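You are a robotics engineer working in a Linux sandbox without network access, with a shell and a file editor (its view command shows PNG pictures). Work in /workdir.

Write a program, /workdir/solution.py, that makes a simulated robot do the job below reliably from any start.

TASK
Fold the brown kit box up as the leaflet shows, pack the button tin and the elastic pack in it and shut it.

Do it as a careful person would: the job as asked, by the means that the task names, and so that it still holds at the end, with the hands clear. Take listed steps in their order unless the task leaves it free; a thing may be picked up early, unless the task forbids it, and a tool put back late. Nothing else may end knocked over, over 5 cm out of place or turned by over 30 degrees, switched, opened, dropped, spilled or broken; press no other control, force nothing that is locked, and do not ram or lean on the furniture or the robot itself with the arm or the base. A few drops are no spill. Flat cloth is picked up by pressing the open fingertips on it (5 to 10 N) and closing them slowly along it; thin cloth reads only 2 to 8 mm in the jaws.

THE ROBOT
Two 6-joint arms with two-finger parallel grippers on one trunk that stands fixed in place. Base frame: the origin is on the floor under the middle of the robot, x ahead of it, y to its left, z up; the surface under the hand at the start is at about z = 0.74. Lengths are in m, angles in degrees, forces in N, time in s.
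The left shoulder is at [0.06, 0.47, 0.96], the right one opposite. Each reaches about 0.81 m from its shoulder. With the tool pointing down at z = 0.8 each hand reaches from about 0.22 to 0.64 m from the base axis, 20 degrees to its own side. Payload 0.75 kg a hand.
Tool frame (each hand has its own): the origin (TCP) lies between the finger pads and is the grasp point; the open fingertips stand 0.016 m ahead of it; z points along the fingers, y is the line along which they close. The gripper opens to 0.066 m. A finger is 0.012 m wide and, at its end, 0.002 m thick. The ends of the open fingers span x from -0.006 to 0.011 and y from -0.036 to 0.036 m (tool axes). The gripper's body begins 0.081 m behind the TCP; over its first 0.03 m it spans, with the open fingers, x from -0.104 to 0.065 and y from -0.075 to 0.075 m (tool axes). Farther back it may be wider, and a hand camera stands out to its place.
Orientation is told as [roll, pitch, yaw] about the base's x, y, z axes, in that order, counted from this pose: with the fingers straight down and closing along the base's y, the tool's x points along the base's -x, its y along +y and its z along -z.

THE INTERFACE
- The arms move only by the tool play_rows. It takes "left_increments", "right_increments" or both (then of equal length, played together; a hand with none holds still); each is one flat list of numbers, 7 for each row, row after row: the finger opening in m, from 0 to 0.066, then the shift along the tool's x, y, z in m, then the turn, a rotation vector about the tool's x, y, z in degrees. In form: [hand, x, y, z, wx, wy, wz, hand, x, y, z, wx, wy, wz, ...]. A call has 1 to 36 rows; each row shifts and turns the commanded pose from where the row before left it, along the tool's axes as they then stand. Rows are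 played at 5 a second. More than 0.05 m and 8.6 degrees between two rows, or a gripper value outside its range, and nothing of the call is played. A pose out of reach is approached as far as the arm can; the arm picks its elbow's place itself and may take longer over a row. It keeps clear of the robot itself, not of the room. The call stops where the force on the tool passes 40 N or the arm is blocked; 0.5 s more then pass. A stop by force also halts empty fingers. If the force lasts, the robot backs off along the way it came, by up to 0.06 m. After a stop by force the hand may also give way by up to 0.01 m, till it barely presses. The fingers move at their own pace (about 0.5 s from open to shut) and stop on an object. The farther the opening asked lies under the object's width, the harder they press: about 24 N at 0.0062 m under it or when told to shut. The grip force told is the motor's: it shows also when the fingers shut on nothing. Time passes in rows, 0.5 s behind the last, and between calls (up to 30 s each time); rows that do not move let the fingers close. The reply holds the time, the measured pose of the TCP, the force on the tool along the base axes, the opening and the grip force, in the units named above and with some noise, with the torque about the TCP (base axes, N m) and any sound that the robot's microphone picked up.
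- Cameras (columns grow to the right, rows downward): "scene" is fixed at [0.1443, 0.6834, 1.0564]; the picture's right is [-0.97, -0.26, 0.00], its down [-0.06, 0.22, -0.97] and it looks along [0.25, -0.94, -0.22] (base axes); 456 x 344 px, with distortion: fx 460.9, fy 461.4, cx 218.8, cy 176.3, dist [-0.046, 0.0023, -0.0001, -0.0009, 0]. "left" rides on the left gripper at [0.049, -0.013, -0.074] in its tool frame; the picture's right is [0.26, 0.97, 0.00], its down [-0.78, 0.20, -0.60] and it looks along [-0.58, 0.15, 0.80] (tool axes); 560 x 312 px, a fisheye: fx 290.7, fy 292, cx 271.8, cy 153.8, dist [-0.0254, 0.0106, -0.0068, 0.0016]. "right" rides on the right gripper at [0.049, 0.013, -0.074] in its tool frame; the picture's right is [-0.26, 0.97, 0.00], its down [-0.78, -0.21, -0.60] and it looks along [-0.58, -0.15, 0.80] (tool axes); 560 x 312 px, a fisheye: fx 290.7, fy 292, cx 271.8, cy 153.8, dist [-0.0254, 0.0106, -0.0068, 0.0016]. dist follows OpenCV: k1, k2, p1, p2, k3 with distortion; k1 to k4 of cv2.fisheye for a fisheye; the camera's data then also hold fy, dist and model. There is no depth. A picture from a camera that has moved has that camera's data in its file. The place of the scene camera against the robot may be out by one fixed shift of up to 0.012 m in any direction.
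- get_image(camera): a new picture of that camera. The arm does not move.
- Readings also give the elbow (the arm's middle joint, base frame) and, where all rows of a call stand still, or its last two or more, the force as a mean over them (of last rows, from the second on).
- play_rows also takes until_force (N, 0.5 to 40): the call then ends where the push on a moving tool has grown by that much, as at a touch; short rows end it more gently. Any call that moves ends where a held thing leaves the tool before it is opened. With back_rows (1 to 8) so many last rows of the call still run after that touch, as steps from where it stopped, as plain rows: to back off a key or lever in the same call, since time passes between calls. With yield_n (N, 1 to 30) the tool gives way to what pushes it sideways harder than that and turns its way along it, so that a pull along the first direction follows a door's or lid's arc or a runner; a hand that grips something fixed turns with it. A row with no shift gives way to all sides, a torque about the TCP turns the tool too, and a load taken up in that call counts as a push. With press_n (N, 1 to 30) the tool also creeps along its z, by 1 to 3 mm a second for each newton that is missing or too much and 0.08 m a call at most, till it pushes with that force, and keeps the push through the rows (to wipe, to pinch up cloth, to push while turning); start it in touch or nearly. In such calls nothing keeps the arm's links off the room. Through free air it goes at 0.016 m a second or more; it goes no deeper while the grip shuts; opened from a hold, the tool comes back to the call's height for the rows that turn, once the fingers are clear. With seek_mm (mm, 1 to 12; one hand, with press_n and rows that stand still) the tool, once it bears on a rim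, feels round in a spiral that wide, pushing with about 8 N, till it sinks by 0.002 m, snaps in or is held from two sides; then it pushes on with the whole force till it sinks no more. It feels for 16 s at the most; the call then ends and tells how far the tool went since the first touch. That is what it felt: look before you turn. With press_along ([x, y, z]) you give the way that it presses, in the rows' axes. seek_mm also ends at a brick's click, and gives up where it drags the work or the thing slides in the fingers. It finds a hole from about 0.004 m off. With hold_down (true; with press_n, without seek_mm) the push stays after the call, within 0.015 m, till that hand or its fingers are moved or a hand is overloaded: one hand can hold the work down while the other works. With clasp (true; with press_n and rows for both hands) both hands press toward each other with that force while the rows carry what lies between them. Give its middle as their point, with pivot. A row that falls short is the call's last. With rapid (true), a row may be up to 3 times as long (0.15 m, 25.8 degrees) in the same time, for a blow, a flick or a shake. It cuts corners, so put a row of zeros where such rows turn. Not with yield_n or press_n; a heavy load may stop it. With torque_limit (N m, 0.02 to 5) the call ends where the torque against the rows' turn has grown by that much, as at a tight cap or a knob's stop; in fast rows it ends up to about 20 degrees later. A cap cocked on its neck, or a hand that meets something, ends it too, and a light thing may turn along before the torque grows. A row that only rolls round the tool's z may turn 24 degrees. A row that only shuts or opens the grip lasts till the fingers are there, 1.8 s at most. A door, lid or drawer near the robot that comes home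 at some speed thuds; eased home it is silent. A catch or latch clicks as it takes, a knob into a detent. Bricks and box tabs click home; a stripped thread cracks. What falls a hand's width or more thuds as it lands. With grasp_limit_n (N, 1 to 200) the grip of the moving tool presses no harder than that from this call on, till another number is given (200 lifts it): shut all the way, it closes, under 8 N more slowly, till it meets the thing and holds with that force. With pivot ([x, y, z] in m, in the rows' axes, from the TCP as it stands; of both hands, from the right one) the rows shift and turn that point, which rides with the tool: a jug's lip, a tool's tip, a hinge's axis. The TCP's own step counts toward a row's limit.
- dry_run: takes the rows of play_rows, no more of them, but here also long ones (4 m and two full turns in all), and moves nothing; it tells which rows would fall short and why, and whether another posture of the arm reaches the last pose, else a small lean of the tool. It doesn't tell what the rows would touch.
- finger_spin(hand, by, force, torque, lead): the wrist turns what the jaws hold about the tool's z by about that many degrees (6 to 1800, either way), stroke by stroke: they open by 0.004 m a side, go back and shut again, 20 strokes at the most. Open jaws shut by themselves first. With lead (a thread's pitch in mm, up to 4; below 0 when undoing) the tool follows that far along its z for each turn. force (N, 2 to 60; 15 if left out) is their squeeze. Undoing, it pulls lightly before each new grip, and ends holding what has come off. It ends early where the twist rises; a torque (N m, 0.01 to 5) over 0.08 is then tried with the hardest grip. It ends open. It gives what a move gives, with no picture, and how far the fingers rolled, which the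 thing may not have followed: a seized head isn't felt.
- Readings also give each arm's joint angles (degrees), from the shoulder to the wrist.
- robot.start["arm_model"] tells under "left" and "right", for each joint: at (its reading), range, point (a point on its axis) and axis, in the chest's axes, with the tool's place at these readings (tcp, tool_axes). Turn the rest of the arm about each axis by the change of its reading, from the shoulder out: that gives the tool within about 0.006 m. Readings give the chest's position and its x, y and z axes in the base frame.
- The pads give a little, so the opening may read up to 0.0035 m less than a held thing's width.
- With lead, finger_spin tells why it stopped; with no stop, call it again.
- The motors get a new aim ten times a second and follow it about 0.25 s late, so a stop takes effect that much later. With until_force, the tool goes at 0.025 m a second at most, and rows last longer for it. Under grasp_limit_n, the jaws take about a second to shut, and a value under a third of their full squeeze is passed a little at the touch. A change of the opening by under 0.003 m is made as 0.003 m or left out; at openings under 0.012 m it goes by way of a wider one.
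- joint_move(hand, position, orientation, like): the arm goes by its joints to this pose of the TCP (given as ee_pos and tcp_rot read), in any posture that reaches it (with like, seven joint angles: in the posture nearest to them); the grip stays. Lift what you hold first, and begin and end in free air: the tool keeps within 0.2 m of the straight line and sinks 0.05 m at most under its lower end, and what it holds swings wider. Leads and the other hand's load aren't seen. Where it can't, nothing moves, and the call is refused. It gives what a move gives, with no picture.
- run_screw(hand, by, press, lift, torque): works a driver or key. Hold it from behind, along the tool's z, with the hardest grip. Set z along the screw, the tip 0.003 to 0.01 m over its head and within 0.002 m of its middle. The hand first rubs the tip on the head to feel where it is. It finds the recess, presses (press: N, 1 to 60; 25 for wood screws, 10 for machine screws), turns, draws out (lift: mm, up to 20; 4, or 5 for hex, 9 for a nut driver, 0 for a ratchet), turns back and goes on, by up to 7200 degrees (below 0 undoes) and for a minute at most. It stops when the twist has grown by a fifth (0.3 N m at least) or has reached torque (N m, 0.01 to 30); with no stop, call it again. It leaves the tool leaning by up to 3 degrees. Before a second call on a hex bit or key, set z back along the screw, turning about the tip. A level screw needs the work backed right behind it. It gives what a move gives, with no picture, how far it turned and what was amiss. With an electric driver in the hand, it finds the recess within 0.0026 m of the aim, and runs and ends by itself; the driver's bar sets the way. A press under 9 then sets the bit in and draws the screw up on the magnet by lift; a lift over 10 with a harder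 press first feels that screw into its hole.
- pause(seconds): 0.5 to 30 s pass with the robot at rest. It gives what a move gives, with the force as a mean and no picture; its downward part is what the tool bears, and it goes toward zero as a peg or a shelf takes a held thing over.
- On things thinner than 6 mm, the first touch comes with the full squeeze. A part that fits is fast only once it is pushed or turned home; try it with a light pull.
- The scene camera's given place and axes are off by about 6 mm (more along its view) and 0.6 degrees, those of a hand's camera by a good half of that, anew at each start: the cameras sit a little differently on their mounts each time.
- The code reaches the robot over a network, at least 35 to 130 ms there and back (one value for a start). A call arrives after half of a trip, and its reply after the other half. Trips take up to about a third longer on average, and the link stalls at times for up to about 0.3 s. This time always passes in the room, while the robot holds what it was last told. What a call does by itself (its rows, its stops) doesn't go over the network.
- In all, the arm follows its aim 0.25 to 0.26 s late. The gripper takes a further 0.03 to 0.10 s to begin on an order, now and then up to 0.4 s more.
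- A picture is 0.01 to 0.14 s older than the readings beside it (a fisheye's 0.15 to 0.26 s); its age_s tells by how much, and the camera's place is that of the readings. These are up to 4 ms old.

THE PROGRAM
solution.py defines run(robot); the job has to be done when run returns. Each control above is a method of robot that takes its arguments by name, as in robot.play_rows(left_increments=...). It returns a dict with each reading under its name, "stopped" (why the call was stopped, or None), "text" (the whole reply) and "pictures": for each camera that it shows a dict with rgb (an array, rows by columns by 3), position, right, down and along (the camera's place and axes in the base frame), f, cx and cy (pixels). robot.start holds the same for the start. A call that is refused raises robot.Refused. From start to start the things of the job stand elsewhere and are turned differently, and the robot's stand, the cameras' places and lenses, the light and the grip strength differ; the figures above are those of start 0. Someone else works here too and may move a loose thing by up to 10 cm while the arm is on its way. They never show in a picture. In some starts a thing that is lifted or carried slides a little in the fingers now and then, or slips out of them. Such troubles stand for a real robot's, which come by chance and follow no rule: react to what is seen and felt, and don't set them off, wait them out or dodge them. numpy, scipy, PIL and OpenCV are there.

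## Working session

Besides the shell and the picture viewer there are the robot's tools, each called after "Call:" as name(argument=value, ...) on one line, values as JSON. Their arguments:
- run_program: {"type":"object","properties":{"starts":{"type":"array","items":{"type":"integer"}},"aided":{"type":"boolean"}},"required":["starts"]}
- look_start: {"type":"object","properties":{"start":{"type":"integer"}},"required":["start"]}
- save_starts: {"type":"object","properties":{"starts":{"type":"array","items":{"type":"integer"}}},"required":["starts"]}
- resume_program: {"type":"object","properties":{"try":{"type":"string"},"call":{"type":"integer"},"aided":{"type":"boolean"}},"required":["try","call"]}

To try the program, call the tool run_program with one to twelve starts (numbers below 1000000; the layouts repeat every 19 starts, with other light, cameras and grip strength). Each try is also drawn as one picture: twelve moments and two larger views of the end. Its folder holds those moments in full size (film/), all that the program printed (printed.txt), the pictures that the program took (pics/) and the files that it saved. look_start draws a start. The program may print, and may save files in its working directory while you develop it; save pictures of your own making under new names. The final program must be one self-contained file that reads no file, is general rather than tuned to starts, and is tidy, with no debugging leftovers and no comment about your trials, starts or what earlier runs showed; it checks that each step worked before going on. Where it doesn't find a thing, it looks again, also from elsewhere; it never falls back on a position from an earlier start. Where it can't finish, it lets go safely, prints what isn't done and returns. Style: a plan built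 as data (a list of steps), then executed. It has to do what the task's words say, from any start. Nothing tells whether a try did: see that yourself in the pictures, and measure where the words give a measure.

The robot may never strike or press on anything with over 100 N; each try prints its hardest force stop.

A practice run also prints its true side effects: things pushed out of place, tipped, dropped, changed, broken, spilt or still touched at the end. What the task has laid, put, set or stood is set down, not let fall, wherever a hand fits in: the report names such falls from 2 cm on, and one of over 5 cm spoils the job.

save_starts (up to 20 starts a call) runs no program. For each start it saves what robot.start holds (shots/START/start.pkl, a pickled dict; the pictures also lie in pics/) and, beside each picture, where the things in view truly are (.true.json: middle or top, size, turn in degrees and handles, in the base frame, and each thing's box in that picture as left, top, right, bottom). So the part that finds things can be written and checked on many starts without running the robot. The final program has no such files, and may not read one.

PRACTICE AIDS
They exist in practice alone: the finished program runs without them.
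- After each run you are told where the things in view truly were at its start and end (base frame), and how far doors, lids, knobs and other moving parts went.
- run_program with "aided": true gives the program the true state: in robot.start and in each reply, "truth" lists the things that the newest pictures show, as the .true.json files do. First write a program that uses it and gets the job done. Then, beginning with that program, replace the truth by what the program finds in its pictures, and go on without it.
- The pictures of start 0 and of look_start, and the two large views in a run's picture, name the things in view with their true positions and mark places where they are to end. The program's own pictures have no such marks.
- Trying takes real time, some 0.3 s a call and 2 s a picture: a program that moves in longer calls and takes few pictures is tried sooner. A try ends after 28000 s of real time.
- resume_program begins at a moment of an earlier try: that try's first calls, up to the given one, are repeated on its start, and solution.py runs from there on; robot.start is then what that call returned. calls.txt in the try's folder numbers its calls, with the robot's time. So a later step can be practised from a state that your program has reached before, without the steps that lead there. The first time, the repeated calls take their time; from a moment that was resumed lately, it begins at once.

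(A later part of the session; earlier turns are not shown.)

View /workdir/v/a.png

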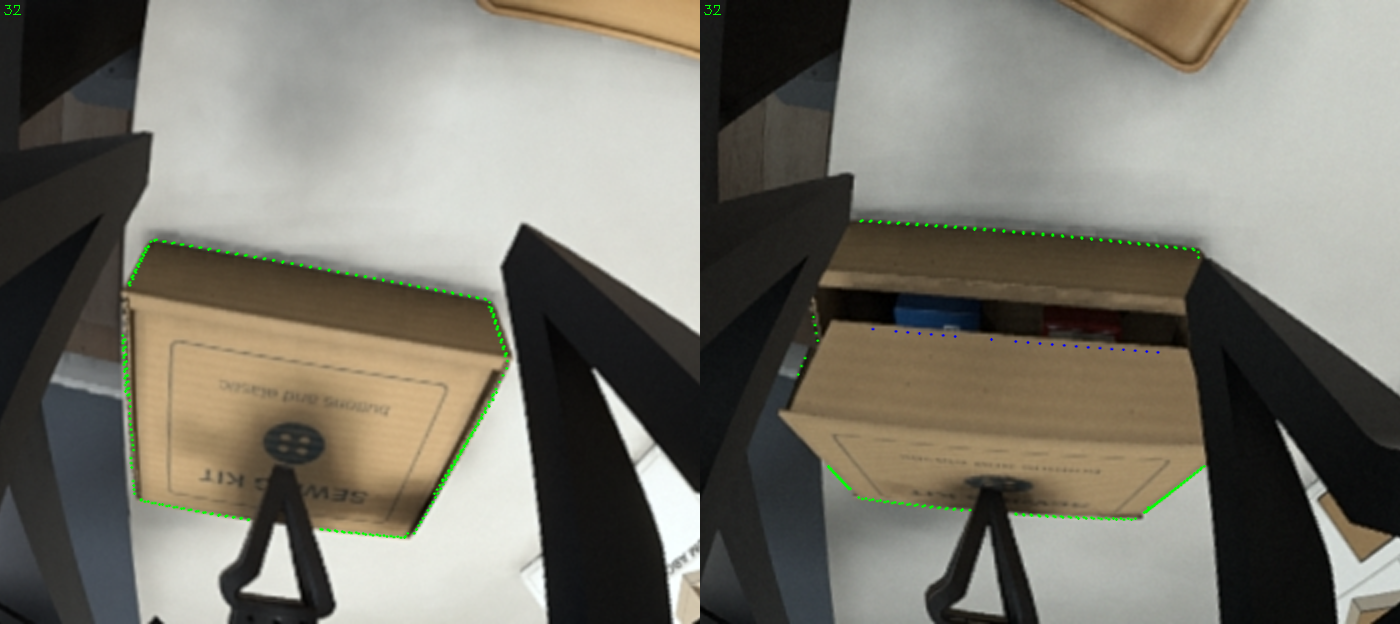

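```bash
cd /workdir; wc -l src/*.py; cat src/g_lid.py
```

```text
  183 src/a_geometry.py
   91 src/b_camera.py
  186 src/b_sight.py
  109 src/b_sight2.py
  219 src/c_motion.py
   82 src/d_cell.py
  235 src/e_sides.py
  178 src/f_front.py
  160 src/g_lid.py
  137 src/h_pack.py
   72 src/i_plan.py
 1652 total


# ------------------------------------------------------------------------------ the lid

def look_at_lid(cell):
    cell.look(cell.right, ((0, -330, 250), aim(0, 0, -90), OPEN), ((-30, -300, 290), aim(0, 0, -110), OPEN))


def lid_slope(cell):
    """The back wall's angle at which a straight lid would have its end where this lid has it."""
    point = spot("lid", cell.belief.angles(), 0, -290, CARD / 2)[0]
    return np.degrees(np.arctan2(point[2] - CARD / 2, -86.6 - point[1]))


def raise_back(cell):
    """Tips the box so that the right hand can fork the lid's end, and lifts the back wall by it."""
    left, right = cell.left, cell.right
    hold(cell, hold_by_wall)
    look_from_back(cell)
    axes = aim(50, 90, 180)
    finger = -np.sign(axes[1, 1])
    under = finger_at((0, -320, 8), axes, 60, finger)[0]
    right.go((under - 130 * axes[:, 2], axes, 60))
    left.press(NO_FORCE)
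    grip = left.goal()

    def tipped(angle):
        return swing(*grip, vec(0, 88, 0), -X, angle)

    def lifting(angle):
        opening = np.interp(angle, (10, 45), (60, 40))
        return against("lid", dict(back=angle), 0, -318, aim(min(50, 92 - angle), 90, 180), opening, finger)

    left.go(tipped(5), tipped(10), spin=15)
    right.go((under,), speed=90)
    left.go(tipped(5), tipped(0), spin=20)
    left.press(-22 * Z)
    cell.belief.box_moved(3)
    cell.belief.expect("back", 30, 12)
    cell.belief.expect("lid", 2, 4)
    right.go(*map(lifting, (8, 16, 24)), speed=70)
    right.go(*map(lifting, range(32, 89, 8)), speed=100)
    cell.wait(1)


def along_lid(back, u, v, w, roll, opening, s, slant):
    """The waypoint with the jaws along the lid, the outer fingertip at (u, v, w) of it, rolled like a wing."""
    point, frame = spot("lid", dict(back=back), u, v, w)
    rolled = frame @ turn(-s * Y, roll)
    axes = rolled @ turn(s * Z, slant) @ aim(90, 90, 90 - 90 * s)
    return finger_at(point, axes, opening, -np.sign(rolled[:, 2] @ axes[:, 1]))


def fold_wing(cell, s, from_fork=False):
    """Grips a wing from the lid's end and rolls it well past square."""
    right, name = cell.right, end("wing", s)

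    def on_wing(back, roll, opening=0):
        cos, sin, face = np.cos(np.radians(roll)), np.sin(np.radians(roll)), CARD / 2 if opening else 0
        return along_lid(back, s * (92 + 32 * cos + face * sin), -267, CARD / 2 + 32 * sin - face * cos,
                         roll, opening, s, 11)

    if from_fork:
        first, back, rest = 86, 60, 0
        right.go(along_lid(first, 45 * s, -280, 0, 0, 55, s, 0), along_lid(first, 85 * s, -268, 0, 0, 40, s, 4),
                 on_wing(first, 0, 22), speed=100, ramp=60)
        right.go(on_wing(first, 0, 10), on_wing(first, 0), STAY, STAY, ramp=60)
    else:
        hold(cell, hold_by_wall)
        look_at_lid(cell)
        first = back = lid_slope(cell)
        rest = max(0, cell.angle(name))
        point, axes, _ = on_wing(first, rest)
        right.go((point - 95 * axes[:, 2], axes, 64))
        right.go((point,), STAY, SHUT, STAY, STAY, speed=100)
    require(1 < right.opening < 4.5, "the wing is not between the fingers")
    cell.belief.expect(name, 86, 10)
    cell.belief.expect("back", 32, 8)
    cell.belief.expect("lid", 2, 4)
    cell.belief.expect("flap", -5, 8)
    cell.belief.box_moved(2)
    rolls = [roll for roll in (15, 30, 45, 60, 75, 90, 105) if roll > rest]
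    if rolls:
        right.go(*[on_wing(np.interp(roll, (45, 105), (first, back)), roll) for roll in rolls], spin=45)
    right.go(*[on_wing(back, roll) for roll in (113, 120, 128, 135, 143, 152)], spin=25)
    cell.wait(12)
    point, axes, _ = on_wing(back, 92)
    right.go(on_wing(back, 130), on_wing(back, 110), (point, axes), (None, None, 24), STAY,
             (point - 35 * axes[:, 2],), (point - 95 * axes[:, 2],), spin=50, speed=100)
    look_at_lid(cell)
    require(cell.angle(name) > 76, "the wing has sprung back")


def fold_flap(cell):
    """Grips the lid's flap and creases it, lowering the lid to make room for the hand."""
    right = cell.right

    def on_flap(back, angle, opening=0):
        point, frame = spot("flap", dict(back=back, flap=angle), -18, -312, CARD / 2)
        return point, frame @ aim(90, 90, 180), opening

    hold(cell, hold_by_wall)
    look_at_lid(cell)
    first, rest = lid_slope(cell), cell.angle("flap")
    point, axes, _ = on_flap(first, rest)
    right.go((point - 55 * axes[:, 2], axes, 64))
    right.go((point,), STAY, SHUT, STAY, STAY, speed=100)
    require(1 < right.opening < 4.5, "the flap is not between the fingers")
    cell.belief.expect("flap", 85, 10)
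    cell.belief.expect("back", 16, 8)
    cell.belief.expect("lid", 2, 4)
    cell.belief.box_moved(2)
    right.go(*[on_flap(first + (4 - first) * k / 8, rest + (143 - rest) * k / 9) for k in range(1, 9)], spin=40)
    right.go(on_flap(4, 143))
    cell.wait(15)
    point, axes, _ = on_flap(24, 86, 26)
    right.go(on_flap(8, 120), on_flap(16, 100), on_flap(24, 86), (None, None, 26), STAY,
             (point - 60 * axes[:, 2],), spin=45, speed=100)
    look_at_lid(cell)
    require(cell.angle("flap") > 72, "the flap has sprung back")


def shut_lid(cell):
    """The right hand swings the lid over; the flap slides into the box down a finger of the left."""
    left, right = cell.left, cell.right

    def on_lid(back, lid, distance, lean, opening=0):
        axes = aim(lean, 90, 180)
        point = spot("lid", dict(back=back, lid=lid), 0, -135.4 - distance)[0]
        return finger_at(point, axes, opening, -np.sign(axes[1, 1]))

    def shoehorn(w, lean, opening, v=89.5):
        return finger_at((-10, v, w), astride(lean, 15 - lean / 2), opening, 1)

    hold(cell, hold_by_wall)
    look_at_lid(cell)
    slope = lid_slope(cell)
    point, axes, _ = on_lid(slope - 6, 0, 138, 66, 64)
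    right.go((point - 70 * axes[:, 2] + 60 * Z, axes, 64))
    right.go((point - 60 * axes[:, 2],), (point,), speed=100)
    right.go(*[on_lid(back, 0, 138, 66, 64) for back in np.linspace(slope + 4, 90, 8)], speed=100)
    right.go(on_lid(90, 12, 135, 72, 64), on_lid(90, 26, 130, 76, 64), on_lid(90, 26, 100, 74, 30),
             on_lid(90, 26, 72, 66), speed=70, ramp=50)
    left.go(left.tip(), push=NO_FORCE)
    cell.holding = None
    left.go(shoehorn(14, 0, 12), shoehorn(15, 0, 20), shoehorn(21, 20, 22), ramp=40, speed=60)
    left.go(shoehorn(30, 40, 24), speed=60, within=2.5)
    right.go(on_lid(90, 36, 72, 55), on_lid(90, 46, 72, 48), on_lid(90, 54, 72, 42), speed=50)
    for lid, distance in ((62, 80), (68, 90), (73, 100), (77, 105), (81, 110), (85, 110)):
        right.go(on_lid(90, lid, distance, 42 - 0.4 * (lid - 54)), speed=50)
    left.go(shoehorn(42, 40, 24, 100), shoehorn(75, 40, 24, 125), shoehorn(110, 35, 20, 180), speed=80)
    right.go(on_lid(90, 90, 110, 30), speed=20, push=-8 * Z)
    right.go((on_lid(90, 74, 110, 30)[0], None, None, NO_FORCE), speed=40)
    cell.belief.expect("back", 90, 2)
    cell.belief.expect("lid", 90, 6)
    for name in ("flap", end("wing", FAR), end("wing", NEAR)):
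        cell.belief.expect(name, 90, 0)
    cell.belief.box_moved(8)
    look_from_front(cell)
    require(cell.angle("lid") > 85, "the lid is not down")
```

```bash
cd /workdir; cat src/d_cell.py src/i_plan.py; cat dev/b.sh
```

```text
# ------------------------------------------------------------------------------ both hands

class Cell:
    """The robot with its two hands, and what it believes about the box."""

    def __init__(self, robot):
        self.robot, self.belief = robot, Belief()
        self.left, self.right = self.hands = [Hand(self, side, robot.start) for side in ("left", "right")]
        self.holding = self.just_looked = None
        self.clicks = self.attempt = 0
        for hand in self.hands:
            picture = robot.start["pictures"].get(hand.side) or self.picture(hand)
            hand.mount = camera_mount(picture, *arm_pose(hand.side, hand.joints)[:2], hand.opening)

    def take(self, reply):
        for hand in self.hands:
            hand.read(reply)
        self.clicks += sum(line.count("click") for line in reply["text"].splitlines() if line.startswith("heard"))
        return reply

    def play(self, moves):
        """Plays each hand's orders; tells why the robot stopped, if it did."""
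        self.just_looked = None
        rows = max(map(len, moves.values()))
        moves = {hand: orders + orders[-1:] * (rows - len(orders)) for hand, orders in moves.items()}
        for first in range(0, rows, ROWS_PER_CALL):
            batch = {hand: orders[first:first + ROWS_PER_CALL] for hand, orders in moves.items()}
            increments = {hand.side + "_increments": sum(map(increment, [hand.order] + orders, orders), [])
                          for hand, orders in batch.items()}
            if rows > 2 and "short" in self.robot.dry_run(**increments)["text"]:
                raise Trouble("a move would fall short")
            stop = self.take(self.robot.play_rows(**increments))["stopped"]
            for hand, orders in batch.items():
                hand.order = hand.reached(orders) if stop else orders[-1]
            if stop:
                self.resume(moves)
                return stop
        return None

    def resume(self, moving):
        """A stop also ends the push of the hand that stood still: it presses again."""
        for hand in self.hands:
            force = hand.order.force
            hand.resume(hand.order.opening)
            if hand not in moving and force.any():
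                self.play({hand: hand.plan([STAY], push=0.9 * force)})

    def together(self, left_way, right_way):
        if self.play({self.left: self.left.plan(left_way), self.right: self.right.plan(right_way)}):
            raise Trouble("the hands were stopped on their way")

    def wait(self, seconds):
        self.take(self.robot.pause(seconds=seconds))

    def picture(self, hand):
        return self.robot.get_image(camera=hand.side)["pictures"][hand.side]

    def view(self, hand):
        hand.anchor()
        return View(self.picture(hand), hand.side, hand.joints, hand.mount)

    def from_base(self, point, axes):
        """A pose of the base frame in the box frame."""
        box_axes, origin = self.belief.box()
        return box_axes.T @ (np.asarray(point, float) - origin), box_axes.T @ axes

    def angle(self, hinge):
        return self.belief.angles()[hinge]

    def look(self, hand, *lookouts):
        """Finds the box again, from the first of the lookouts from which it can be made out."""
        if self.just_looked is hand and lookouts[1:]:
            return
        for lookout in lookouts:
            hand.go(lookout, speed=200, spin=60)
            view = self.view(hand)
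            if self.belief.observe(view) or self.belief.find(view, 130, 40):
                self.just_looked = hand
                return
        raise Trouble("the box is not to be made out")


# ------------------------------------------------------------------------------ the job

@dataclass(frozen=True)
class Step:
    title: str
    action: object
    arguments: tuple = ()
    tries: int = 3


PLAN = [
    Step("find the blank", survey),
    Step("lift the far side", lift_side, (FAR, (345, -190)), 6),
    Step("fold the far side up", fold_side, (FAR,)),
    Step("make room at the near side", shift_box, (392, -188)),
    Step("lift the near side", lift_side, (NEAR,), 6),
    Step("fold the near side up", fold_side, (NEAR,)),
    Step("make room at the far side", shift_box, (374, -188)),
    Step("fold the near back ear in", fold_ear, (NEAR, "back ear")),
    Step("fold the far back ear in", fold_ear, (FAR, "back ear")),
    Step("fold the far front ear in", fold_ear, (FAR, "front ear")),
    Step("fold the near front ear in", fold_ear, (NEAR, "front ear")),
    Step("crease the top of the front wall", crease_top, (350, -140)),
    Step("raise the front wall", raise_front, (), 1),
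    Step("roll the front wall over the ears", roll_front),
    Step("click the tabs home", latch_front),
    Step("raise the back wall", raise_back),
    Step("fold the near wing in", fold_wing, (NEAR, True)),
    Step("fold the far wing in", fold_wing, (FAR,)),
    Step("fold the flap in", fold_flap),
    Step("draw the box within the left hand's reach", bring_box_near, (340, -112)),
    Step("pack the button tin", pack, (TIN,), 5),
    Step("pack the elastic pack", pack, (PACK,), 5),
    Step("shut the lid", shut_lid),
]


def clear_hands(cell):
    """Lets go of everything and takes both hands up and away from the box."""
    for hand, v in ((cell.right, -260), (cell.left, 230)):
        for move in (lambda: hand.go(hand.tip(), push=NO_FORCE),
                     lambda: hand.back_off(min(OPEN, hand.opening + 14), 35),
                     lambda: rise(hand, 120),
                     lambda: hand.go(((0, v, 200), aim(0, 0, np.sign(v) * 90)))):
            with suppress(Trouble):
                move()
    cell.holding = None


def carry_out(cell, step):
    """Tries a step till it has worked; tells what was amiss if it has not."""
    for cell.attempt in range(step.tries):
        try:
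            step.action(cell, *step.arguments)
            return None
        except (Trouble, cell.robot.Refused) as trouble:
            complaint = str(trouble)
            print(f"{step.title}: {complaint}")
            clear_hands(cell)
    return complaint


def run(robot):
    cell = Cell(robot)
    for number, step in enumerate(PLAN):
        if carry_out(cell, step):
            print("Not done: " + "; ".join(rest.title for rest in PLAN[number:]))
            return
    clear_hands(cell)
    print("The box is folded, packed and shut.")
#!/bin/bash
# b.sh FIX STOP_AT [step run_dir...] : build solution.py with the development aid
cd /workdir; F=$1; S=$2; K=$3; shift 3 2>/dev/null
{ cat $(ls src/*.py | LC_ALL=C sort); echo "FIX=$F; STOP_AT=$S"; if [ -n "$K" ]; then echo "STATE=["; for r in "$@"; do echo "'$(cat runs/$r/cp_$K.txt)',"; done; echo "]"; else echo "STATE=None"; fi; cat dev/aid.py; } > solution.py
[ -n "$K" ] && for r in "$@"; do echo $r $(grep "^STEP $K " runs/$r/log.txt); done; python3 -c "compile(open('solution.py').read(),'s','exec')"
```

```bash
cd /workdir; cat src/a_geometry.py src/c_motion.py
```

```text
"""Folds the kit box, packs the button tin and the elastic pack into it and shuts it.

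Lengths are in mm and angles in degrees; only joint angles and rotation vectors are in radians.
The box frame (u, v, w) stands on the table under the middle of the box's floor: v points to
the front wall, u along it, away from the robot, and w up.
"""
from contextlib import suppress
from dataclasses import dataclass, replace

import cv2
import numpy as np
from scipy.spatial.transform import Rotation

# ------------------------------------------------------------------------------ rotations

X, Y, Z = np.eye(3)
FINGERS_DOWN = np.diag([-1.0, 1.0, -1.0])


class Trouble(Exception):
    """A step did not come out as it should."""


def vec(*numbers):
    return np.array(numbers, float)


def rotation(vector):
    return cv2.Rodrigues(np.asarray(vector, float))[0]


def rotation_vector(matrix):
    return Rotation.from_matrix(matrix).as_rotvec()


def turn(axis, degrees):
    return rotation(np.asarray(axis, float) * np.radians(degrees))


def angle_between(a, b):
    return np.degrees(np.linalg.norm(rotation_vector(a.T @ b)))


def heading(degrees):
    return vec(np.cos(np.radians(degrees)), np.sin(np.radians(degrees)), 0)


def aim(lean, toward, camera):
    """Tool axes with the fingers leaning toward one azimuth and the camera on the side of another."""
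    return turn(heading(toward - 90), lean) @ turn(Z, camera + 180) @ FINGERS_DOWN


def swing(point, axes, pivot, axis, degrees):
    """A tool pose turned about an axis through the pivot."""
    m = turn(axis, degrees)
    return pivot + m @ (np.asarray(point, float) - pivot), m @ axes


# ------------------------------------------------------------------------------ the arms

UPPER_ARM, FOREARM, WRIST_TO_TCP, ELBOW_BEND = 305.9, 300.0, 199.7, np.radians(11.22)
SHOULDER = {"left": vec(60, 470, 960), "right": vec(60, -470, 960)}
JOINT_RANGE = np.radians([[-175, 175], [-104, 70], [26, 178], [-175, 175], [8.6, 126], [-175, 175]])
STIFFNESS = vec(150, 265, 227, 60, 37, 10) * 1000                    # N mm per radian
FRICTION_BAND = np.radians([0.31, 0.55, 0.46, 0.17, 0.12, 0.27])
SAG = np.array([[0, 0, 0, 0], [5.5, 4.3, 0.6, 0], [0, 2.85, 5.7, -1],
                [0, 0, 8.7, 0.8], [0, 0, 3.5, 1.75], [0, 0, 0, 0]]) * 9.81e-6
TIP = vec(2.3, 0, 16)                                                # between the fingertips, tool axes


def arm_pose(side, q):
    """The TCP, the tool's axes, and each joint's axis with a point on it."""
    waist = rotation(Z * q[0])
    elbow = SHOULDER[side] + UPPER_ARM * (waist @ rotation(Y * (q[1] + ELBOW_BEND)))[:, 2]
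    forearm = waist @ rotation(Y * (q[1] + q[2]))
    wrist = elbow + FOREARM * forearm[:, 2]
    rolled = forearm @ rotation(Z * q[3])
    axes = rolled @ rotation(Y * q[4]) @ rotation(Z * q[5])
    joints = np.array([Z, waist[:, 1], waist[:, 1], forearm[:, 2], rolled[:, 1], axes[:, 2]])
    points = np.array([SHOULDER[side], SHOULDER[side], elbow, wrist, wrist, wrist])
    return wrist + WRIST_TO_TCP * axes[:, 2], axes, joints, points


def arm_joints(side, tcp, axes):
    """The joint angles of a pose, with the elbow up and the wrist bent down."""
    d = tcp - WRIST_TO_TCP * axes[:, 2] - SHOULDER[side]
    waist = np.arctan2(d[1], d[0])
    elbow = np.arccos(np.clip((d @ d - UPPER_ARM ** 2 - FOREARM ** 2) / (2 * UPPER_ARM * FOREARM), -1, 1))
    upper = np.arctan2(np.hypot(d[0], d[1]), d[2]) - np.arctan2(FOREARM * np.sin(elbow),
                                                                UPPER_ARM + FOREARM * np.cos(elbow))
    m = (rotation(Z * waist) @ rotation(Y * (upper + elbow))).T @ axes
    return vec(waist, upper - ELBOW_BEND, elbow + ELBOW_BEND, np.arctan2(m[1, 2], m[0, 2]),
               np.arccos(np.clip(m[2, 2], -1, 1)), np.arctan2(m[2, 1], -m[2, 0]))


def sag(side, q):
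    """How far each joint gives way under the arm's own weight."""
    _, axes, joints, points = arm_pose(side, q)
    links = np.array([points[2] - points[0], points[3] - points[2], 100 * axes[:, 2], 100 * axes[:, 0]])
    return (SAG * (joints @ np.cross(links, Z).T)).sum(1)


def finger_points(opening, sides, depth):
    """Points on the fingers up to a depth behind their tips, in tool axes from TIP."""
    d, k, outer = (a.ravel() for a in np.meshgrid(np.arange(0, depth + 1, 2.0), np.linspace(0, 1, 5), (0, 1)))
    x = (-4.9 - 0.364 * d) * (1 - k) + (4.9 + 0.23 * d) * k
    y = opening / 2 + np.where(outer, 2 + 0.364 * d, 0.087 * d)
    return np.concatenate([np.c_[x, side * y, -d] for side in sides])


def finger_at(point, axes, opening, finger):
    """The waypoint that puts one fingertip (+1 or -1 along the tool's y) at a point."""
    return np.asarray(point, float) - axes[:, 1] * finger * opening / 2, axes, opening


# ------------------------------------------------------------------------------ the box

TABLE, CARD = 740.0, 3.0
FAR, NEAR = 1, -1                                                    # the box's ends, along u


def mirrored(outline):
    return [(-u, v) for u, v in outline][::-1]


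def symmetric(half):
    return half + mirrored(half)


def end(part, s):
    return ("far " if s > 0 else "near ") + part


# name: (parent, point on the hinge, direction of the hinge, outline in the flat blank)
PANELS = {
    "floor": (None, None, None, symmetric([(96.5, -86.6), (96.5, 86.6)])),
    "front": ("floor", (0, 86.6), (1, 0), symmetric([(95, 86.6), (95, 135.7)])),
    "top": ("front", (0, 135.7), (1, 0), symmetric([(93, 135.7), (93, 142.5)])),
    "inner": ("top", (0, 142.5), (1, 0),
              symmetric([(92, 142.5), (92, 187.5), (72, 187.5), (70, 190.7), (40, 190.7), (38, 187.5)])),
    "back": ("floor", (0, -86.6), (-1, 0), symmetric([(95, -135.4), (95, -86.6)])),
    "lid": ("back", (0, -135.4), (-1, 0), symmetric([(92, -298.1), (92, -135.4)])),
    "flap": ("lid", (0, -298.1), (-1, 0), symmetric([(76, -338), (88, -298.1)])),
}
for _s, _draw in ((FAR, list), (NEAR, mirrored)):
    PANELS[end("side", _s)] = ("floor", (96.5 * _s, 0), (0, -_s), _draw(
        [(96.5, -83.2), (145.5, -83.2), (145.5, 83.2), (96.5, 83.2)]))
    PANELS[end("front ear", _s)] = (end("side", _s), (0, 83.2), (1, 0), _draw(
        [(100, 83.2), (143.6, 83.2), (143.6, 122), (133.5, 141.6), (100, 141.6)]))
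    PANELS[end("back ear", _s)] = (end("side", _s), (0, -83.2), (-1, 0), _draw(
        [(100, -83.2), (100, -139.2), (133, -139.2), (143.4, -120), (143.4, -83.2)]))
    PANELS[end("wing", _s)] = ("lid", (92 * _s, 0), (0, -_s), _draw(
        [(92, -141), (92, -290.7), (131.7, -277), (131.7, -186), (122, -166), (108.3, -149)]))


def panel_frame(name, angles):
    """Axes and shift that take a panel from the flat blank to its place at these hinge angles."""
    parent, point, direction, _ = PANELS[name]
    if parent is None:
        return np.eye(3), np.zeros(3)
    axes, shift = panel_frame(parent, angles)
    fold, pivot = turn((*direction, 0), angles.get(name, 0)), vec(*point, CARD / 2)
    return axes @ fold, shift + axes @ (pivot - fold @ pivot)


def spot(name, angles, u, v, w=0.0):
    """Where a point of a panel lies, and the panel's axes."""
    axes, shift = panel_frame(name, angles)
    return axes @ vec(u, v, w) + shift, axes


def against(name, angles, u, v, axes, opening, finger, bite=0.0):
    """The waypoint that lays one finger against a panel's outer face, its tip over (u, v)."""
    frame, shift = panel_frame(name, angles)
    middle = vec(u, v, 0) - frame.T @ axes[:, 1] * finger * opening / 2
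    points = middle + finger_points(opening, [finger], 78 if name == "lid" else 68) @ (frame.T @ axes).T
    if name == "lid":
        over = points[:, 1] > PANELS["flap"][3][0][1]
    else:
        outline = np.float32(PANELS[name][3])
        over = np.array([cv2.pointPolygonTest(outline, (float(a), float(b)), False) >= 0 for a, b in points[:, :2]])
    middle[2] -= points[over, 2].max() - bite
    return frame @ middle + shift, axes, opening


# ------------------------------------------------------------------------------ moving a hand

NO_FORCE = np.zeros(3)
ROWS_PER_SECOND, ROWS_PER_CALL = 5, 36
OPEN = 66


@dataclass(frozen=True)
class Order:
    """One row of a move: what is wanted, and the pose commanded so that the soft arm gets there."""
    joints: np.ndarray
    opening: float
    force: np.ndarray
    friction: np.ndarray
    nudge: np.ndarray
    tcp: np.ndarray
    axes: np.ndarray
    leg: int = 0


def increment(before, after):
    shift = before.axes.T @ (after.tcp - before.tcp) / 1000
    twist = np.degrees(rotation_vector(before.axes.T @ after.axes))
    return [float(x) for x in (np.clip(after.opening, 0, OPEN) / 1000, *shift, *twist)]


class Hand:
    """An arm with its gripper and camera.

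    A waypoint is (point, axes, opening, force) in the box frame: the point lies between the
    fingertips, and the force is what they are to exert. Entries left out or None stay as they are.
    """

    def __init__(self, cell, side, start):
        self.cell, self.side = cell, side
        self.read(start)
        self.bias, self.bias_readings = np.zeros(6), 0
        self.touch = None
        self.mount = None
        self.order = None
        self.resume(self.opening)
        self.order = replace(self.order, axes=FINGERS_DOWN)

    def read(self, reply):
        axes = Rotation.from_euler("xyz", reply[self.side + "_tcp_rot"], degrees=True).as_matrix()
        self.joints = arm_joints(self.side, 1000 * np.array(reply[self.side + "_ee_pos"]), axes @ FINGERS_DOWN)
        self.opening = 1000 * reply[self.side + "_opening"]
        self.readings = list(reply[self.side + "_joint angles"])

    def resume(self, opening):
        """Takes the command up from where the arm stands, as the robot does after a stop."""
        tcp, axes = arm_pose(self.side, self.joints + sag(self.side, self.joints) + self.bias)[:2]
        self.order = Order(self.joints, opening, NO_FORCE, np.zeros(6), np.zeros(6), tcp, axes)

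    def frames(self, joints):
        """The tip's place and the tool's axes in the box frame, by the calibration alone."""
        offsets, shift = self.cell.belief.arm(self.side)
        box_axes, box_origin = self.cell.belief.box()
        tcp, axes = arm_pose(self.side, joints + offsets)[:2]
        return box_axes.T @ (tcp + shift + axes @ TIP - box_origin), box_axes.T @ axes

    def level(self):
        """The correction in height that the last press on the box's floor has shown."""
        return NO_FORCE if self.touch is None else Z * (2 - self.frames(self.touch)[0][2])

    def tip(self):
        point, axes = self.frames(self.joints)
        return point + self.level(), axes

    def goal(self):
        point, axes = self.frames(self.order.joints)
        return point + self.level(), axes

    def extend(self, orders, **changes):
        """Appends rows that allow for sag, friction and the force to be exerted."""
        last = orders[-1]
        order = replace(last, **changes)
        tcp, axes, joints, points = arm_pose(self.side, order.joints)
        torque = np.cross(joints, tcp + axes @ TIP - points) @ (self.cell.belief.box()[0] @ order.force)
        tcp, axes = arm_pose(self.side, order.joints + sag(self.side, order.joints) + self.bias + order.nudge
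                             + order.friction * FRICTION_BAND + torque / STIFFNESS)[:2]
        twist = rotation_vector(last.axes.T @ axes)
        rows = int(max(np.linalg.norm(tcp - last.tcp) / 48, np.degrees(np.linalg.norm(twist)) / 8.4)) + 1
        for k in np.arange(1, rows + 1) / rows:
            orders.append(replace(order, tcp=last.tcp + k * (tcp - last.tcp), axes=last.axes @ rotation(k * twist)))

    def solve(self, point, axes):
        """The joint readings at which the tip has this pose."""
        offsets, shift = self.cell.belief.arm(self.side)
        box_axes, box_origin = self.cell.belief.box()
        tcp = box_axes @ (point - self.level() - axes @ TIP) + box_origin - shift
        return arm_joints(self.side, tcp, box_axes @ axes) - offsets

    def bring(self, joints, point):
        """Puts the tip on a point by the first three joints."""
        offsets, shift = self.cell.belief.arm(self.side)
        box_axes, box_origin = self.cell.belief.box()
        wanted, joints = box_axes @ (point - self.level()) + box_origin - shift, joints + offsets
        for _ in range(5):
            tcp, axes, directions, points = arm_pose(self.side, joints)
            tip = tcp + axes @ TIP
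            slope = np.cross(directions[:3], tip - points[:3]).T
            joints[:3] += np.linalg.solve(slope.T @ slope + 10 * np.eye(3), slope.T @ (wanted - tip))
        joints -= offsets
        if (joints < JOINT_RANGE[:, 0]).any() or (joints > JOINT_RANGE[:, 1]).any():
            raise Trouble(f"the {self.side} hand cannot reach {np.round(point)} of the box")
        return joints

    def plan(self, way, speed=150, spin=35, ramp=0, push=None):
        """Rows that take the tip along straight legs and ease out; ramp paces the jaws in mm/s."""
        orders = [self.order]
        here, axes = self.goal()
        for leg, waypoint in enumerate(way):
            last = orders[-1]
            given = list(waypoint) + [None] * (4 - len(waypoint))
            there, to_axes, opening, force = (old if new is None else new for new, old in
                                              zip(given, (here, axes, last.opening, last.force)))
            there, force = np.array(there, float), np.array(force, float)
            change = self.solve(there, to_axes) - last.joints
            length, angle = np.linalg.norm(there - here), angle_between(axes, to_axes)
            seconds = max(length / speed, angle / spin, np.degrees(np.abs(change[3:]).max()) / 75,
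                          abs(opening - last.opening) / ramp if ramp else 0)
            rows = max(1, int(np.ceil(seconds * ROWS_PER_SECOND - 0.01)))
            parts = list(np.arange(1, rows + 1) / rows)
            if leg == len(way) - 1 and max(length / 6, angle / 2) > rows:
                parts[-1:] = [1 - rest / rows for rest in (0.45, 0.17, 0.05, 0)]
            for k in parts:
                joints = self.bring(last.joints + k * change, here + k * (there - here))
                step = joints - orders[-1].joints
                self.extend(orders, joints=joints, leg=leg, force=last.force + k * (force - last.force),
                            opening=last.opening + k * (opening - last.opening) if ramp else opening,
                            friction=np.clip(orders[-1].friction + step / np.radians(0.05), -1, 1),
                            nudge=orders[-1].nudge * np.exp(-np.abs(step).max() / 0.15))
            here, axes = there, to_axes
        if ramp:
            orders = self.delay_jaws(orders)
        if push is not None:
            force = orders[-1].force
            for k in (1 / 3, 2 / 3, 1):
                self.extend(orders, force=force + k * (np.array(push) - force))
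        return orders[1:]

    def delay_jaws(self, orders):
        """The jaws answer sooner than the arm, and only to changes of 3 mm."""
        opening, delayed = orders[0].opening, orders[:1]
        for before, order in zip(orders, orders[1:]):
            if abs(before.opening - opening) >= 3.1:
                opening = before.opening
            delayed.append(replace(order, opening=opening))
        return delayed + orders[-1:]

    def go(self, *way, within=None, **pace):
        """Follows the waypoints, and carries on once after a stop."""
        for _ in range(2):
            orders = self.plan(way, **pace)
            stop = self.cell.play({self: orders})
            if not stop:
                break
            done = self.reached(orders).leg
            way = [merged(way[:done + 1], orders[0].force)] + list(way[done + 1:])
        else:
            if "force" in stop or "block" in stop:
                raise Trouble(f"the {self.side} hand is held up: {stop}")
        if within:
            self.settle(within)

    def reached(self, orders):
        return min(reversed(orders), key=lambda order: np.abs(order.joints - self.joints).sum())

    def anchor(self):
        """In free air: states the commanded pose outright, as increments drift, and learns the arm's steady miss."""
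        robot, order = self.cell.robot, self.order
        orientation = Rotation.from_matrix(order.axes @ FINGERS_DOWN).as_euler("xyz", degrees=True)
        try:
            self.cell.take(robot.joint_move(hand=self.side, position=list(order.tcp / 1000),
                                            orientation=list(orientation), like=self.readings))
        except robot.Refused:
            return
        self.bias_readings += 1
        part = np.clip(order.joints - self.joints + order.nudge, -0.01, 0.01) / min(self.bias_readings + 3, 10)
        self.bias = self.bias + part
        self.order = replace(order, nudge=order.nudge - part)

    def settle(self, within):
        """Nudges the joints till the tip rests on its goal."""
        for _ in range(6):
            if np.linalg.norm(self.tip()[0] - self.goal()[0]) < within:
                return
            order, orders = self.order, [self.order]
            miss = order.joints - self.joints
            way = np.sign(miss)
            matters = np.abs(miss) * (450, 450, 350, 200, 200, 20) > 0.2
            reverses = matters & (way * order.friction <= 0.9)
            self.extend(orders, nudge=order.nudge + matters * miss - reverses * 0.25 * way * FRICTION_BAND,
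                        friction=np.where(matters, way, order.friction))
            self.cell.play({self: orders[1:]})

    def press(self, force, point=None, **pace):
        self.go((point,), push=force, **pace)

    def back_off(self, opening, distance):
        """Opens the jaws and draws them back along the fingers."""
        point, axes = self.tip()
        self.go((point, axes, opening, NO_FORCE), STAY, STAY, (point - axes[:, 2] * distance,))


STAY, SHUT = (None,), (None, None, 0)


def merged(way, force):
    """The last of these waypoints with the entries that it inherits filled in."""
    entries = [None, None, None, force]
    for waypoint in way:
        for k, entry in enumerate(waypoint):
            if entry is not None:
                entries[k] = entry
    return tuple(entries)
```

```bash
cd /workdir; cat src/b_sight2.py src/e_sides.py
```

```text
class Belief:
    """One estimate, with its covariance, of both arms' offsets, the box's place and its hinge angles."""

    def __init__(self):
        arm = np.r_[np.radians([0.7, 0.7, 0.7, 2.5, 2, 1.5]), 4, 4, 2]
        self.state = np.zeros(SLOTS)
        self.spread = np.diag(np.r_[arm, arm, np.zeros(SLOTS - BOX_SLOT)] ** 2)

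    def arm(self, side):
        return arm_offsets(self.state, side)

    def box(self):
        return box_frame(self.state)

    def yaw(self):
        return np.degrees(self.state[BOX_SLOT + 2])

    def angles(self):
        return hinge_angles(self.state)

    def doubt(self, hinge):
        slot = HINGE_SLOT + HINGES.index(hinge)
        return np.degrees(np.sqrt(max(self.spread[slot, slot], 0)))

    def expect(self, hinge, angle, doubt):
        """A hinge has been worked and should now rest near this angle; None keeps the angle."""
        slot = HINGE_SLOT + HINGES.index(hinge)
        if angle is not None:
            self.state[slot] = np.radians(angle)
        self.spread[slot] = self.spread[:, slot] = 0
        self.spread[slot, slot] = np.radians(doubt) ** 2

    def box_moved(self, doubt, place=None, yaw=0):
        """The box may have slid by about so many millimetres, from where it was or from a new place."""
        box = np.arange(BOX_SLOT, HINGE_SLOT)
        if place is not None:
            self.state[box] = place[0], place[1], np.radians(yaw)
        self.spread[box, box] += vec(doubt, doubt, doubt / 170) ** 2

    def search(self, view, state, reach, sweep, steps):
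        """The place of the box, on a grid round the state's, at which it covers the most card."""
        camera, corners, origin = view.camera(state), all_corners(state), box_frame(state)[1]
        shifts, best = np.linspace(-reach, reach, steps), (-np.inf, None)
        for yaw in np.radians(np.linspace(-sweep, sweep, 1 + 2 * (steps // 4))):
            turned = (corners - origin) @ rotation(Z * yaw).T + origin
            for x in shifts:
                for y in shifts:
                    merit = view.evidence(camera, turned + (x, y, 0)) - 0.2 * np.hypot(x, y)
                    best = max(best, (merit, (x, y, yaw)))
        state = state.copy()
        state[BOX_SLOT:HINGE_SLOT] += best[1]
        return state

    def search_hinges(self, view, state):
        """The doubtful hinges, one after the other, at the angles that agree best with the picture."""
        state = state.copy()
        for k, hinge in enumerate(HINGES):
            doubt, slot, best = self.doubt(hinge), HINGE_SLOT + k, (-np.inf, None)
            if doubt > 4:
                for share in np.linspace(-4, 4, 25):
                    state[slot] = self.state[slot] + np.radians(doubt * share)
                    best = max(best, (view.agreement(state) - 5 * share ** 2, state[slot]))
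                state[slot] = best[1]
        return state

    def fit(self, view, state, reaches):
        """Draws the box's outline onto the picture's edges: state, covariance, and edges found and sought."""
        prior, state = np.r_[self.state, np.zeros(6)], np.r_[state, np.zeros(6)]
        spread = np.diag(np.r_[np.zeros(SLOTS), WOBBLE ** 2])
        spread[:SLOTS, :SLOTS] = self.spread
        for reach in reaches:
            names, points, pixels, normals, on_card = view.outline(state)
            if len(points) < 20:
                return self.state, self.spread, 0, 1
            camera = view.camera(state)
            distance, found = view.rises(pixels, normals, on_card, reach)
            gradient = np.stack([((view.pixels(camera, points + 0.1 * e) - pixels) * normals).sum(1) / 0.1
                                 for e in (X, Y, Z)], 1)
            slope, start, miss = view.slopes(state, names, points, gradient), state, distance
            for scale in (max(0.6, reach / 2), max(0.6, reach / 4), max(0.6, reach / 5)):
                weight = found / (1 + (miss / scale) ** 2) / max(1.5, reach / 2) ** 2
                after = np.linalg.solve(np.eye(len(state)) + spread @ (slope.T * weight @ slope), spread)
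                state = prior + after @ slope.T @ (weight * (distance + slope @ (start - prior)))
                miss = distance - slope @ (state - start)
        after = (after + after.T)[:SLOTS, :SLOTS] / 2
        return state[:SLOTS], after, int((found & (np.abs(miss) < 1.2)).sum()), len(points)

    def observe(self, view):
        """Takes a picture into the estimate, if the box is found in it."""
        start = self.search_hinges(view, self.search(view, self.state, 16, 6, 9))
        tries = [self.fit(view, start, (14, 9, 6, 4, 3, 2.5)), self.fit(view, self.state, (18, 10, 6, 4, 3, 2.5))]
        state, spread, found, sought = max(tries, key=lambda result: 2 * result[2] - result[3])
        good = found >= 30 and found >= 0.55 * sought
        if good:
            self.state, self.spread = state, spread
        self.last = found, sought
        return good

    def find(self, view, reach, sweep):
        """Looks for the box far and wide, and takes it up where it is found."""
        before = self.state, self.spread.copy()
        self.state = self.search(view, self.state, reach, sweep, 21)
        self.box_moved(40)
        if not self.observe(view):
            self.state, self.spread = before
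            return False
        return True


# ------------------------------------------------------------------------------ looking and holding

def require(condition, complaint):
    if not condition:
        raise Trouble(complaint)


def rise(hand, height):
    """Straight up to this height, unless the hand is higher."""
    point = hand.goal()[0]
    if point[2] < height:
        hand.go(((point[0], point[1], height),))


def look_from_back(cell, height=170, distance=230):
    rise(cell.right, height / 2)
    cell.look(cell.right, ((-30, -distance, height), aim(0, 0, -90), OPEN),
              ((0, 20 - distance, height + 50), aim(0, 0, -115), OPEN))


def look_from_front(cell):
    rise(cell.left, 85)
    cell.look(cell.left, ((-25, 210, 170), aim(0, 0, 90), OPEN), ((0, 190, 220), aim(0, 0, 115), OPEN))


def look_past_holder(cell):
    (look_from_front if cell.holding is hold_by_right else look_from_back)(cell)


def press_floor(hand, u, v, axes, force):
    hand.go((vec(u, v, 53) - 40 * axes[:, 2], axes, 0), ((u, v, 15),))
    hand.press(-force * Z, (u, v, CARD), speed=30)
    hand.touch = hand.joints
    hand.go(((u, v, 2),))


def hold_by_left(cell):
    press_floor(cell.left, 0, 55, aim(40, -75, 90), 22)


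def hold_by_right(cell, u=0, v=-50):
    press_floor(cell.right, u, v, aim(40, 85, 180), 15)


def hold(cell, way, *where):
    """Has the box held in this way, if it is not held so yet."""
    if cell.holding is not way:
        release(cell)
        way(cell, *where)
        cell.holding = way
        cell.belief.box_moved(2)


def release(cell):
    if cell.holding is None:
        return
    hand = cell.right if cell.holding is hold_by_right else cell.left
    hand.press(NO_FORCE)
    point = hand.goal()[0]
    if cell.holding is hold_by_wall:
        hand.go((None, None, 30), STAY, STAY)
    hand.go((point + 15 * Z,), (point + (0, 50 * (cell.holding is hold_by_left), 80),))
    cell.holding = None


def carry(cell, hand, x, y):
    """Takes the box, which the hand grips, to a place on the table and sets it square to the robot."""
    point, axes = hand.tip()
    origin, square = cell.from_base((x, y, TABLE), np.eye(3))
    twist = rotation_vector(square)
    way = [(k * origin + rotation(k * twist) @ point + 4 * Z, rotation(k * twist) @ axes) for k in (0, 0.5, 1)]
    hand.go(*way, (origin + square @ point,), speed=70, spin=20)
    cell.belief.box_moved(5, (x, y))


def survey(cell):
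    """Finds the blank, and learns from it how far the arms' readings are off."""
    left, right, belief = cell.left, cell.right, cell.belief
    belief.box_moved(0, (360, -150))
    for y in (-200, -100, -300):
        right.go((*cell.from_base((330, y, TABLE + 230), FINGERS_DOWN), OPEN))
        if belief.find(cell.view(right), 160, 45):
            break
    else:
        raise Trouble("the blank is not in sight")
    y = belief.box()[1][1]

    def above(x, beside, height, axes):
        return (*cell.from_base((x, y + beside, TABLE + height), axes), OPEN)

    left.go(above(320, 340, 200, FINGERS_DOWN))
    cell.look(right, above(340, -40, 130, aim(20, 120, -90)))
    cell.look(right, above(310, -40, 130, aim(25, 0, -130)))
    aside = max(0, -120 - y)
    cell.together([above(330, 60 + aside, 150, aim(25, -90, 180))], [above(320, -260, 170, aim(0, 0, -120))])
    cell.look(left, STAY)
    cell.look(left, above(340, 20 + aside, 130, aim(30, -70, 90)))
    look_from_front(cell)


# ------------------------------------------------------------------------------ the sides and their ears

def pinch_ear(cell, s):
    """Grips a flat back ear by its edges, one fingertip sliding into the slit beside it."""
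    hand, place = cell.right, vec(118.5 * s, -105, 0)

    def axes(lean):
        return aim(lean + (0, 0, 1.5, -1.5, 3, 0)[cell.attempt % 6], 90 + 90 * s, -90)

    def closing(openings, rows):
        return [(None, None, opening) for opening in openings for _ in range(rows)]

    hand.touch = None
    hand.go((place + 80 * Z, axes(2.5), 62))
    hand.go((place + 10 * Z,), speed=100, within=2.5)
    hand.press(-12 * Z, place + 2 * Z, speed=30)
    hand.go(*closing((58.9, 55.8, 52.7, 49.6, 46.5), 2), (None, axes(1.5)), (None, axes(0.3)), STAY,
            *closing((43.4, 40.3), 3), *closing((37.2, 0), 2))
    cell.belief.box_moved(3)
    require(40 < hand.opening < 45, "the ear is not between the fingers")
    hand.go(hand.tip(), push=NO_FORCE)


def tilt_side(cell, s):
    """Turns the pinched ear about the side's crease, far enough for a finger to get under the side."""
    hand = cell.right
    point, axes = hand.tip()
    pivot = point + (-25.2 * s, 0, 2.5)
    way = [swing(point, axes, pivot, -s * Y, angle) for angle in range(5, 51, 5)]
    cell.belief.expect(end("side", s), 21, 8)
    cell.belief.expect(end("back ear", s), 0, 4)
    cell.belief.box_moved(4)
    hand.go(*way, spin=30)
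    point, axes = way[-1]
    hand.go((None, None, 46), STAY, (point - 20 * axes[:, 2] + 12 * Z,))


def lift_side(cell, s, place=None):
    release(cell)
    look_from_back(cell)
    if cell.angle(end("side", s)) < 11:
        pinch_ear(cell, s)
        if place:
            carry(cell, cell.right, *place)
        tilt_side(cell, s)
        hold(cell, hold_by_left)
        look_from_back(cell)
    require(cell.angle(end("side", s)) >= 11, "the side still lies flat")


def fold_side(cell, s):
    """Pushes the side well past upright and keeps it there, so that it springs back to upright."""
    hand, name, axes = cell.right, end("side", s), aim(30, 90, -90)
    finger = np.sign(axes[0, 1]) * s

    def pushing(angle, effort=1.0):
        edge, frame = spot(name, {name: angle}, s * 145.5, -20)
        force = frame[:, 2] * effort * (6 + 0.3 * max(0, angle - 132))
        if angle > 90:
            point = spot(name, {name: angle}, s * 134, -20)[0] - 1.5 * (angle > 105) * frame[:, 2]
            return (*finger_at(point, axes, 46, finger), force)
        point = finger_at(edge - 12 * Z, axes, 46, finger)[0]
        inmost = (s * (point + finger_points(46, [finger], 12) @ axes.T)[:, 0]).min()
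        return point + X * (edge[0] - s * inmost), axes, 46, force * (1, 1, 0.5)

    if cell.angle(name) < 11:
        lift_side(cell, s)
    hold(cell, hold_by_left)
    rest = float(np.clip(cell.angle(name), 20, 70))
    outside = pushing(rest)[0] + (9 * s, 0, 2)
    hand.go((outside + 70 * Z, axes, 46), (outside,))
    cell.belief.expect(name, 92, 8)
    cell.belief.box_moved(3)
    for ear in ("front ear", "back ear"):
        cell.belief.expect(end(ear, s), -18, 8)
    hand.go(pushing(rest, 0), *[pushing(a) for a in (30, 40, 50, 60, 75, 90, 105, 120, 130, 140, 150) if a > rest],
            speed=60)
    cell.wait(10)
    hand.go(pushing(135, 0.6), pushing(120, 0.4), pushing(105, 0.2), pushing(91, 0), pushing(70, 0),
            (pushing(70)[0] + 35 * Z,), speed=100)
    look_from_back(cell)
    require(cell.angle(name) > 84, "the side does not stand")


def grip_side(cell, s, v):
    hand, name = cell.right, end("side", s)
    point = spot(name, cell.belief.angles(), 127 * s, v, CARD / 2)[0]
    axes = turn(s * Y, min(90 - cell.angle(name), 10) / 2) @ aim(0, 90, -90)
    hand.go((point - 50 * axes[:, 2], axes, 34), (point,), *[STAY] * 4, SHUT, STAY, STAY)
    require(hand.opening > 0.5, "the side is not between the fingers")


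def shift_box(cell, x, y):
    release(cell)
    grip_side(cell, FAR, -50)
    carry(cell, cell.right, x, y)
    cell.right.back_off(30, 50)
    look_from_back(cell)
    require(np.linalg.norm(cell.belief.box()[1][:2] - (x, y)) < 15, "the box has not come along")


def fold_ear(cell, s, ear):
    """Sweeps an ear round with the pad of an open finger, low down, and keeps it there a while."""
    name, e = end(ear, s), 1 if ear == "front ear" else -1
    hand = cell.left if e > 0 else cell.right
    axes = aim(42, -82 if s > 0 else -100, 90) if e > 0 else aim(45, 90 if s > 0 else 100, -90)
    finger, least, most, dwell = np.sign(axes[0, 1]) * s, *((77, 148, 3) if e > 0 else (81, 157, 5))
    hold(cell, hold_by_right if e > 0 else hold_by_left)
    look_past_holder(cell)
    angles = cell.belief.angles()

    def pushing(angle):
        v = e * (83.2 + (45 if angle < 60 else 40))
        return against(name, {**angles, name: angle}, 109 * s, v, axes, 56, finger, bite=2)

    cell.belief.expect(name, None, 20)
    cell.belief.expect(end("side", s), None, 4)
    cell.belief.box_moved(2)
    if angles[name] < 45:
        u = 104 + 56 * np.sin(np.radians(10 - min(angles[name], -10)))
        outside = finger_at((s * u, e * 116, 12), axes, 56, finger)[0]
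        hand.go((outside + (0, 20 * e, 60), axes, 56))
        hand.go((outside + (0, 15 * e, 15),), (outside,), speed=100)
        hand.go(finger_at((110 * s, 119 * e, 12), axes, 56, finger), *map(pushing, (0, 15, 30, 45)), speed=70)
    else:
        most, dwell = most + 5, dwell + 3
        hand.go((pushing(50)[0] + (0, 10 * e, 70), axes, 56), pushing(50))
    hand.go(*map(pushing, (60, 75, 90, 105, 120, 135, 146, most)), speed=70)
    cell.belief.expect(name, 80, 15)
    cell.wait(dwell)
    hand.go(*map(pushing, (130, 105, 85, 68)), (pushing(68)[0] + (0, 10 * e, 60),), speed=100)
    look_past_holder(cell)
    require(cell.angle(name) >= least, "the ear has sprung back")
```

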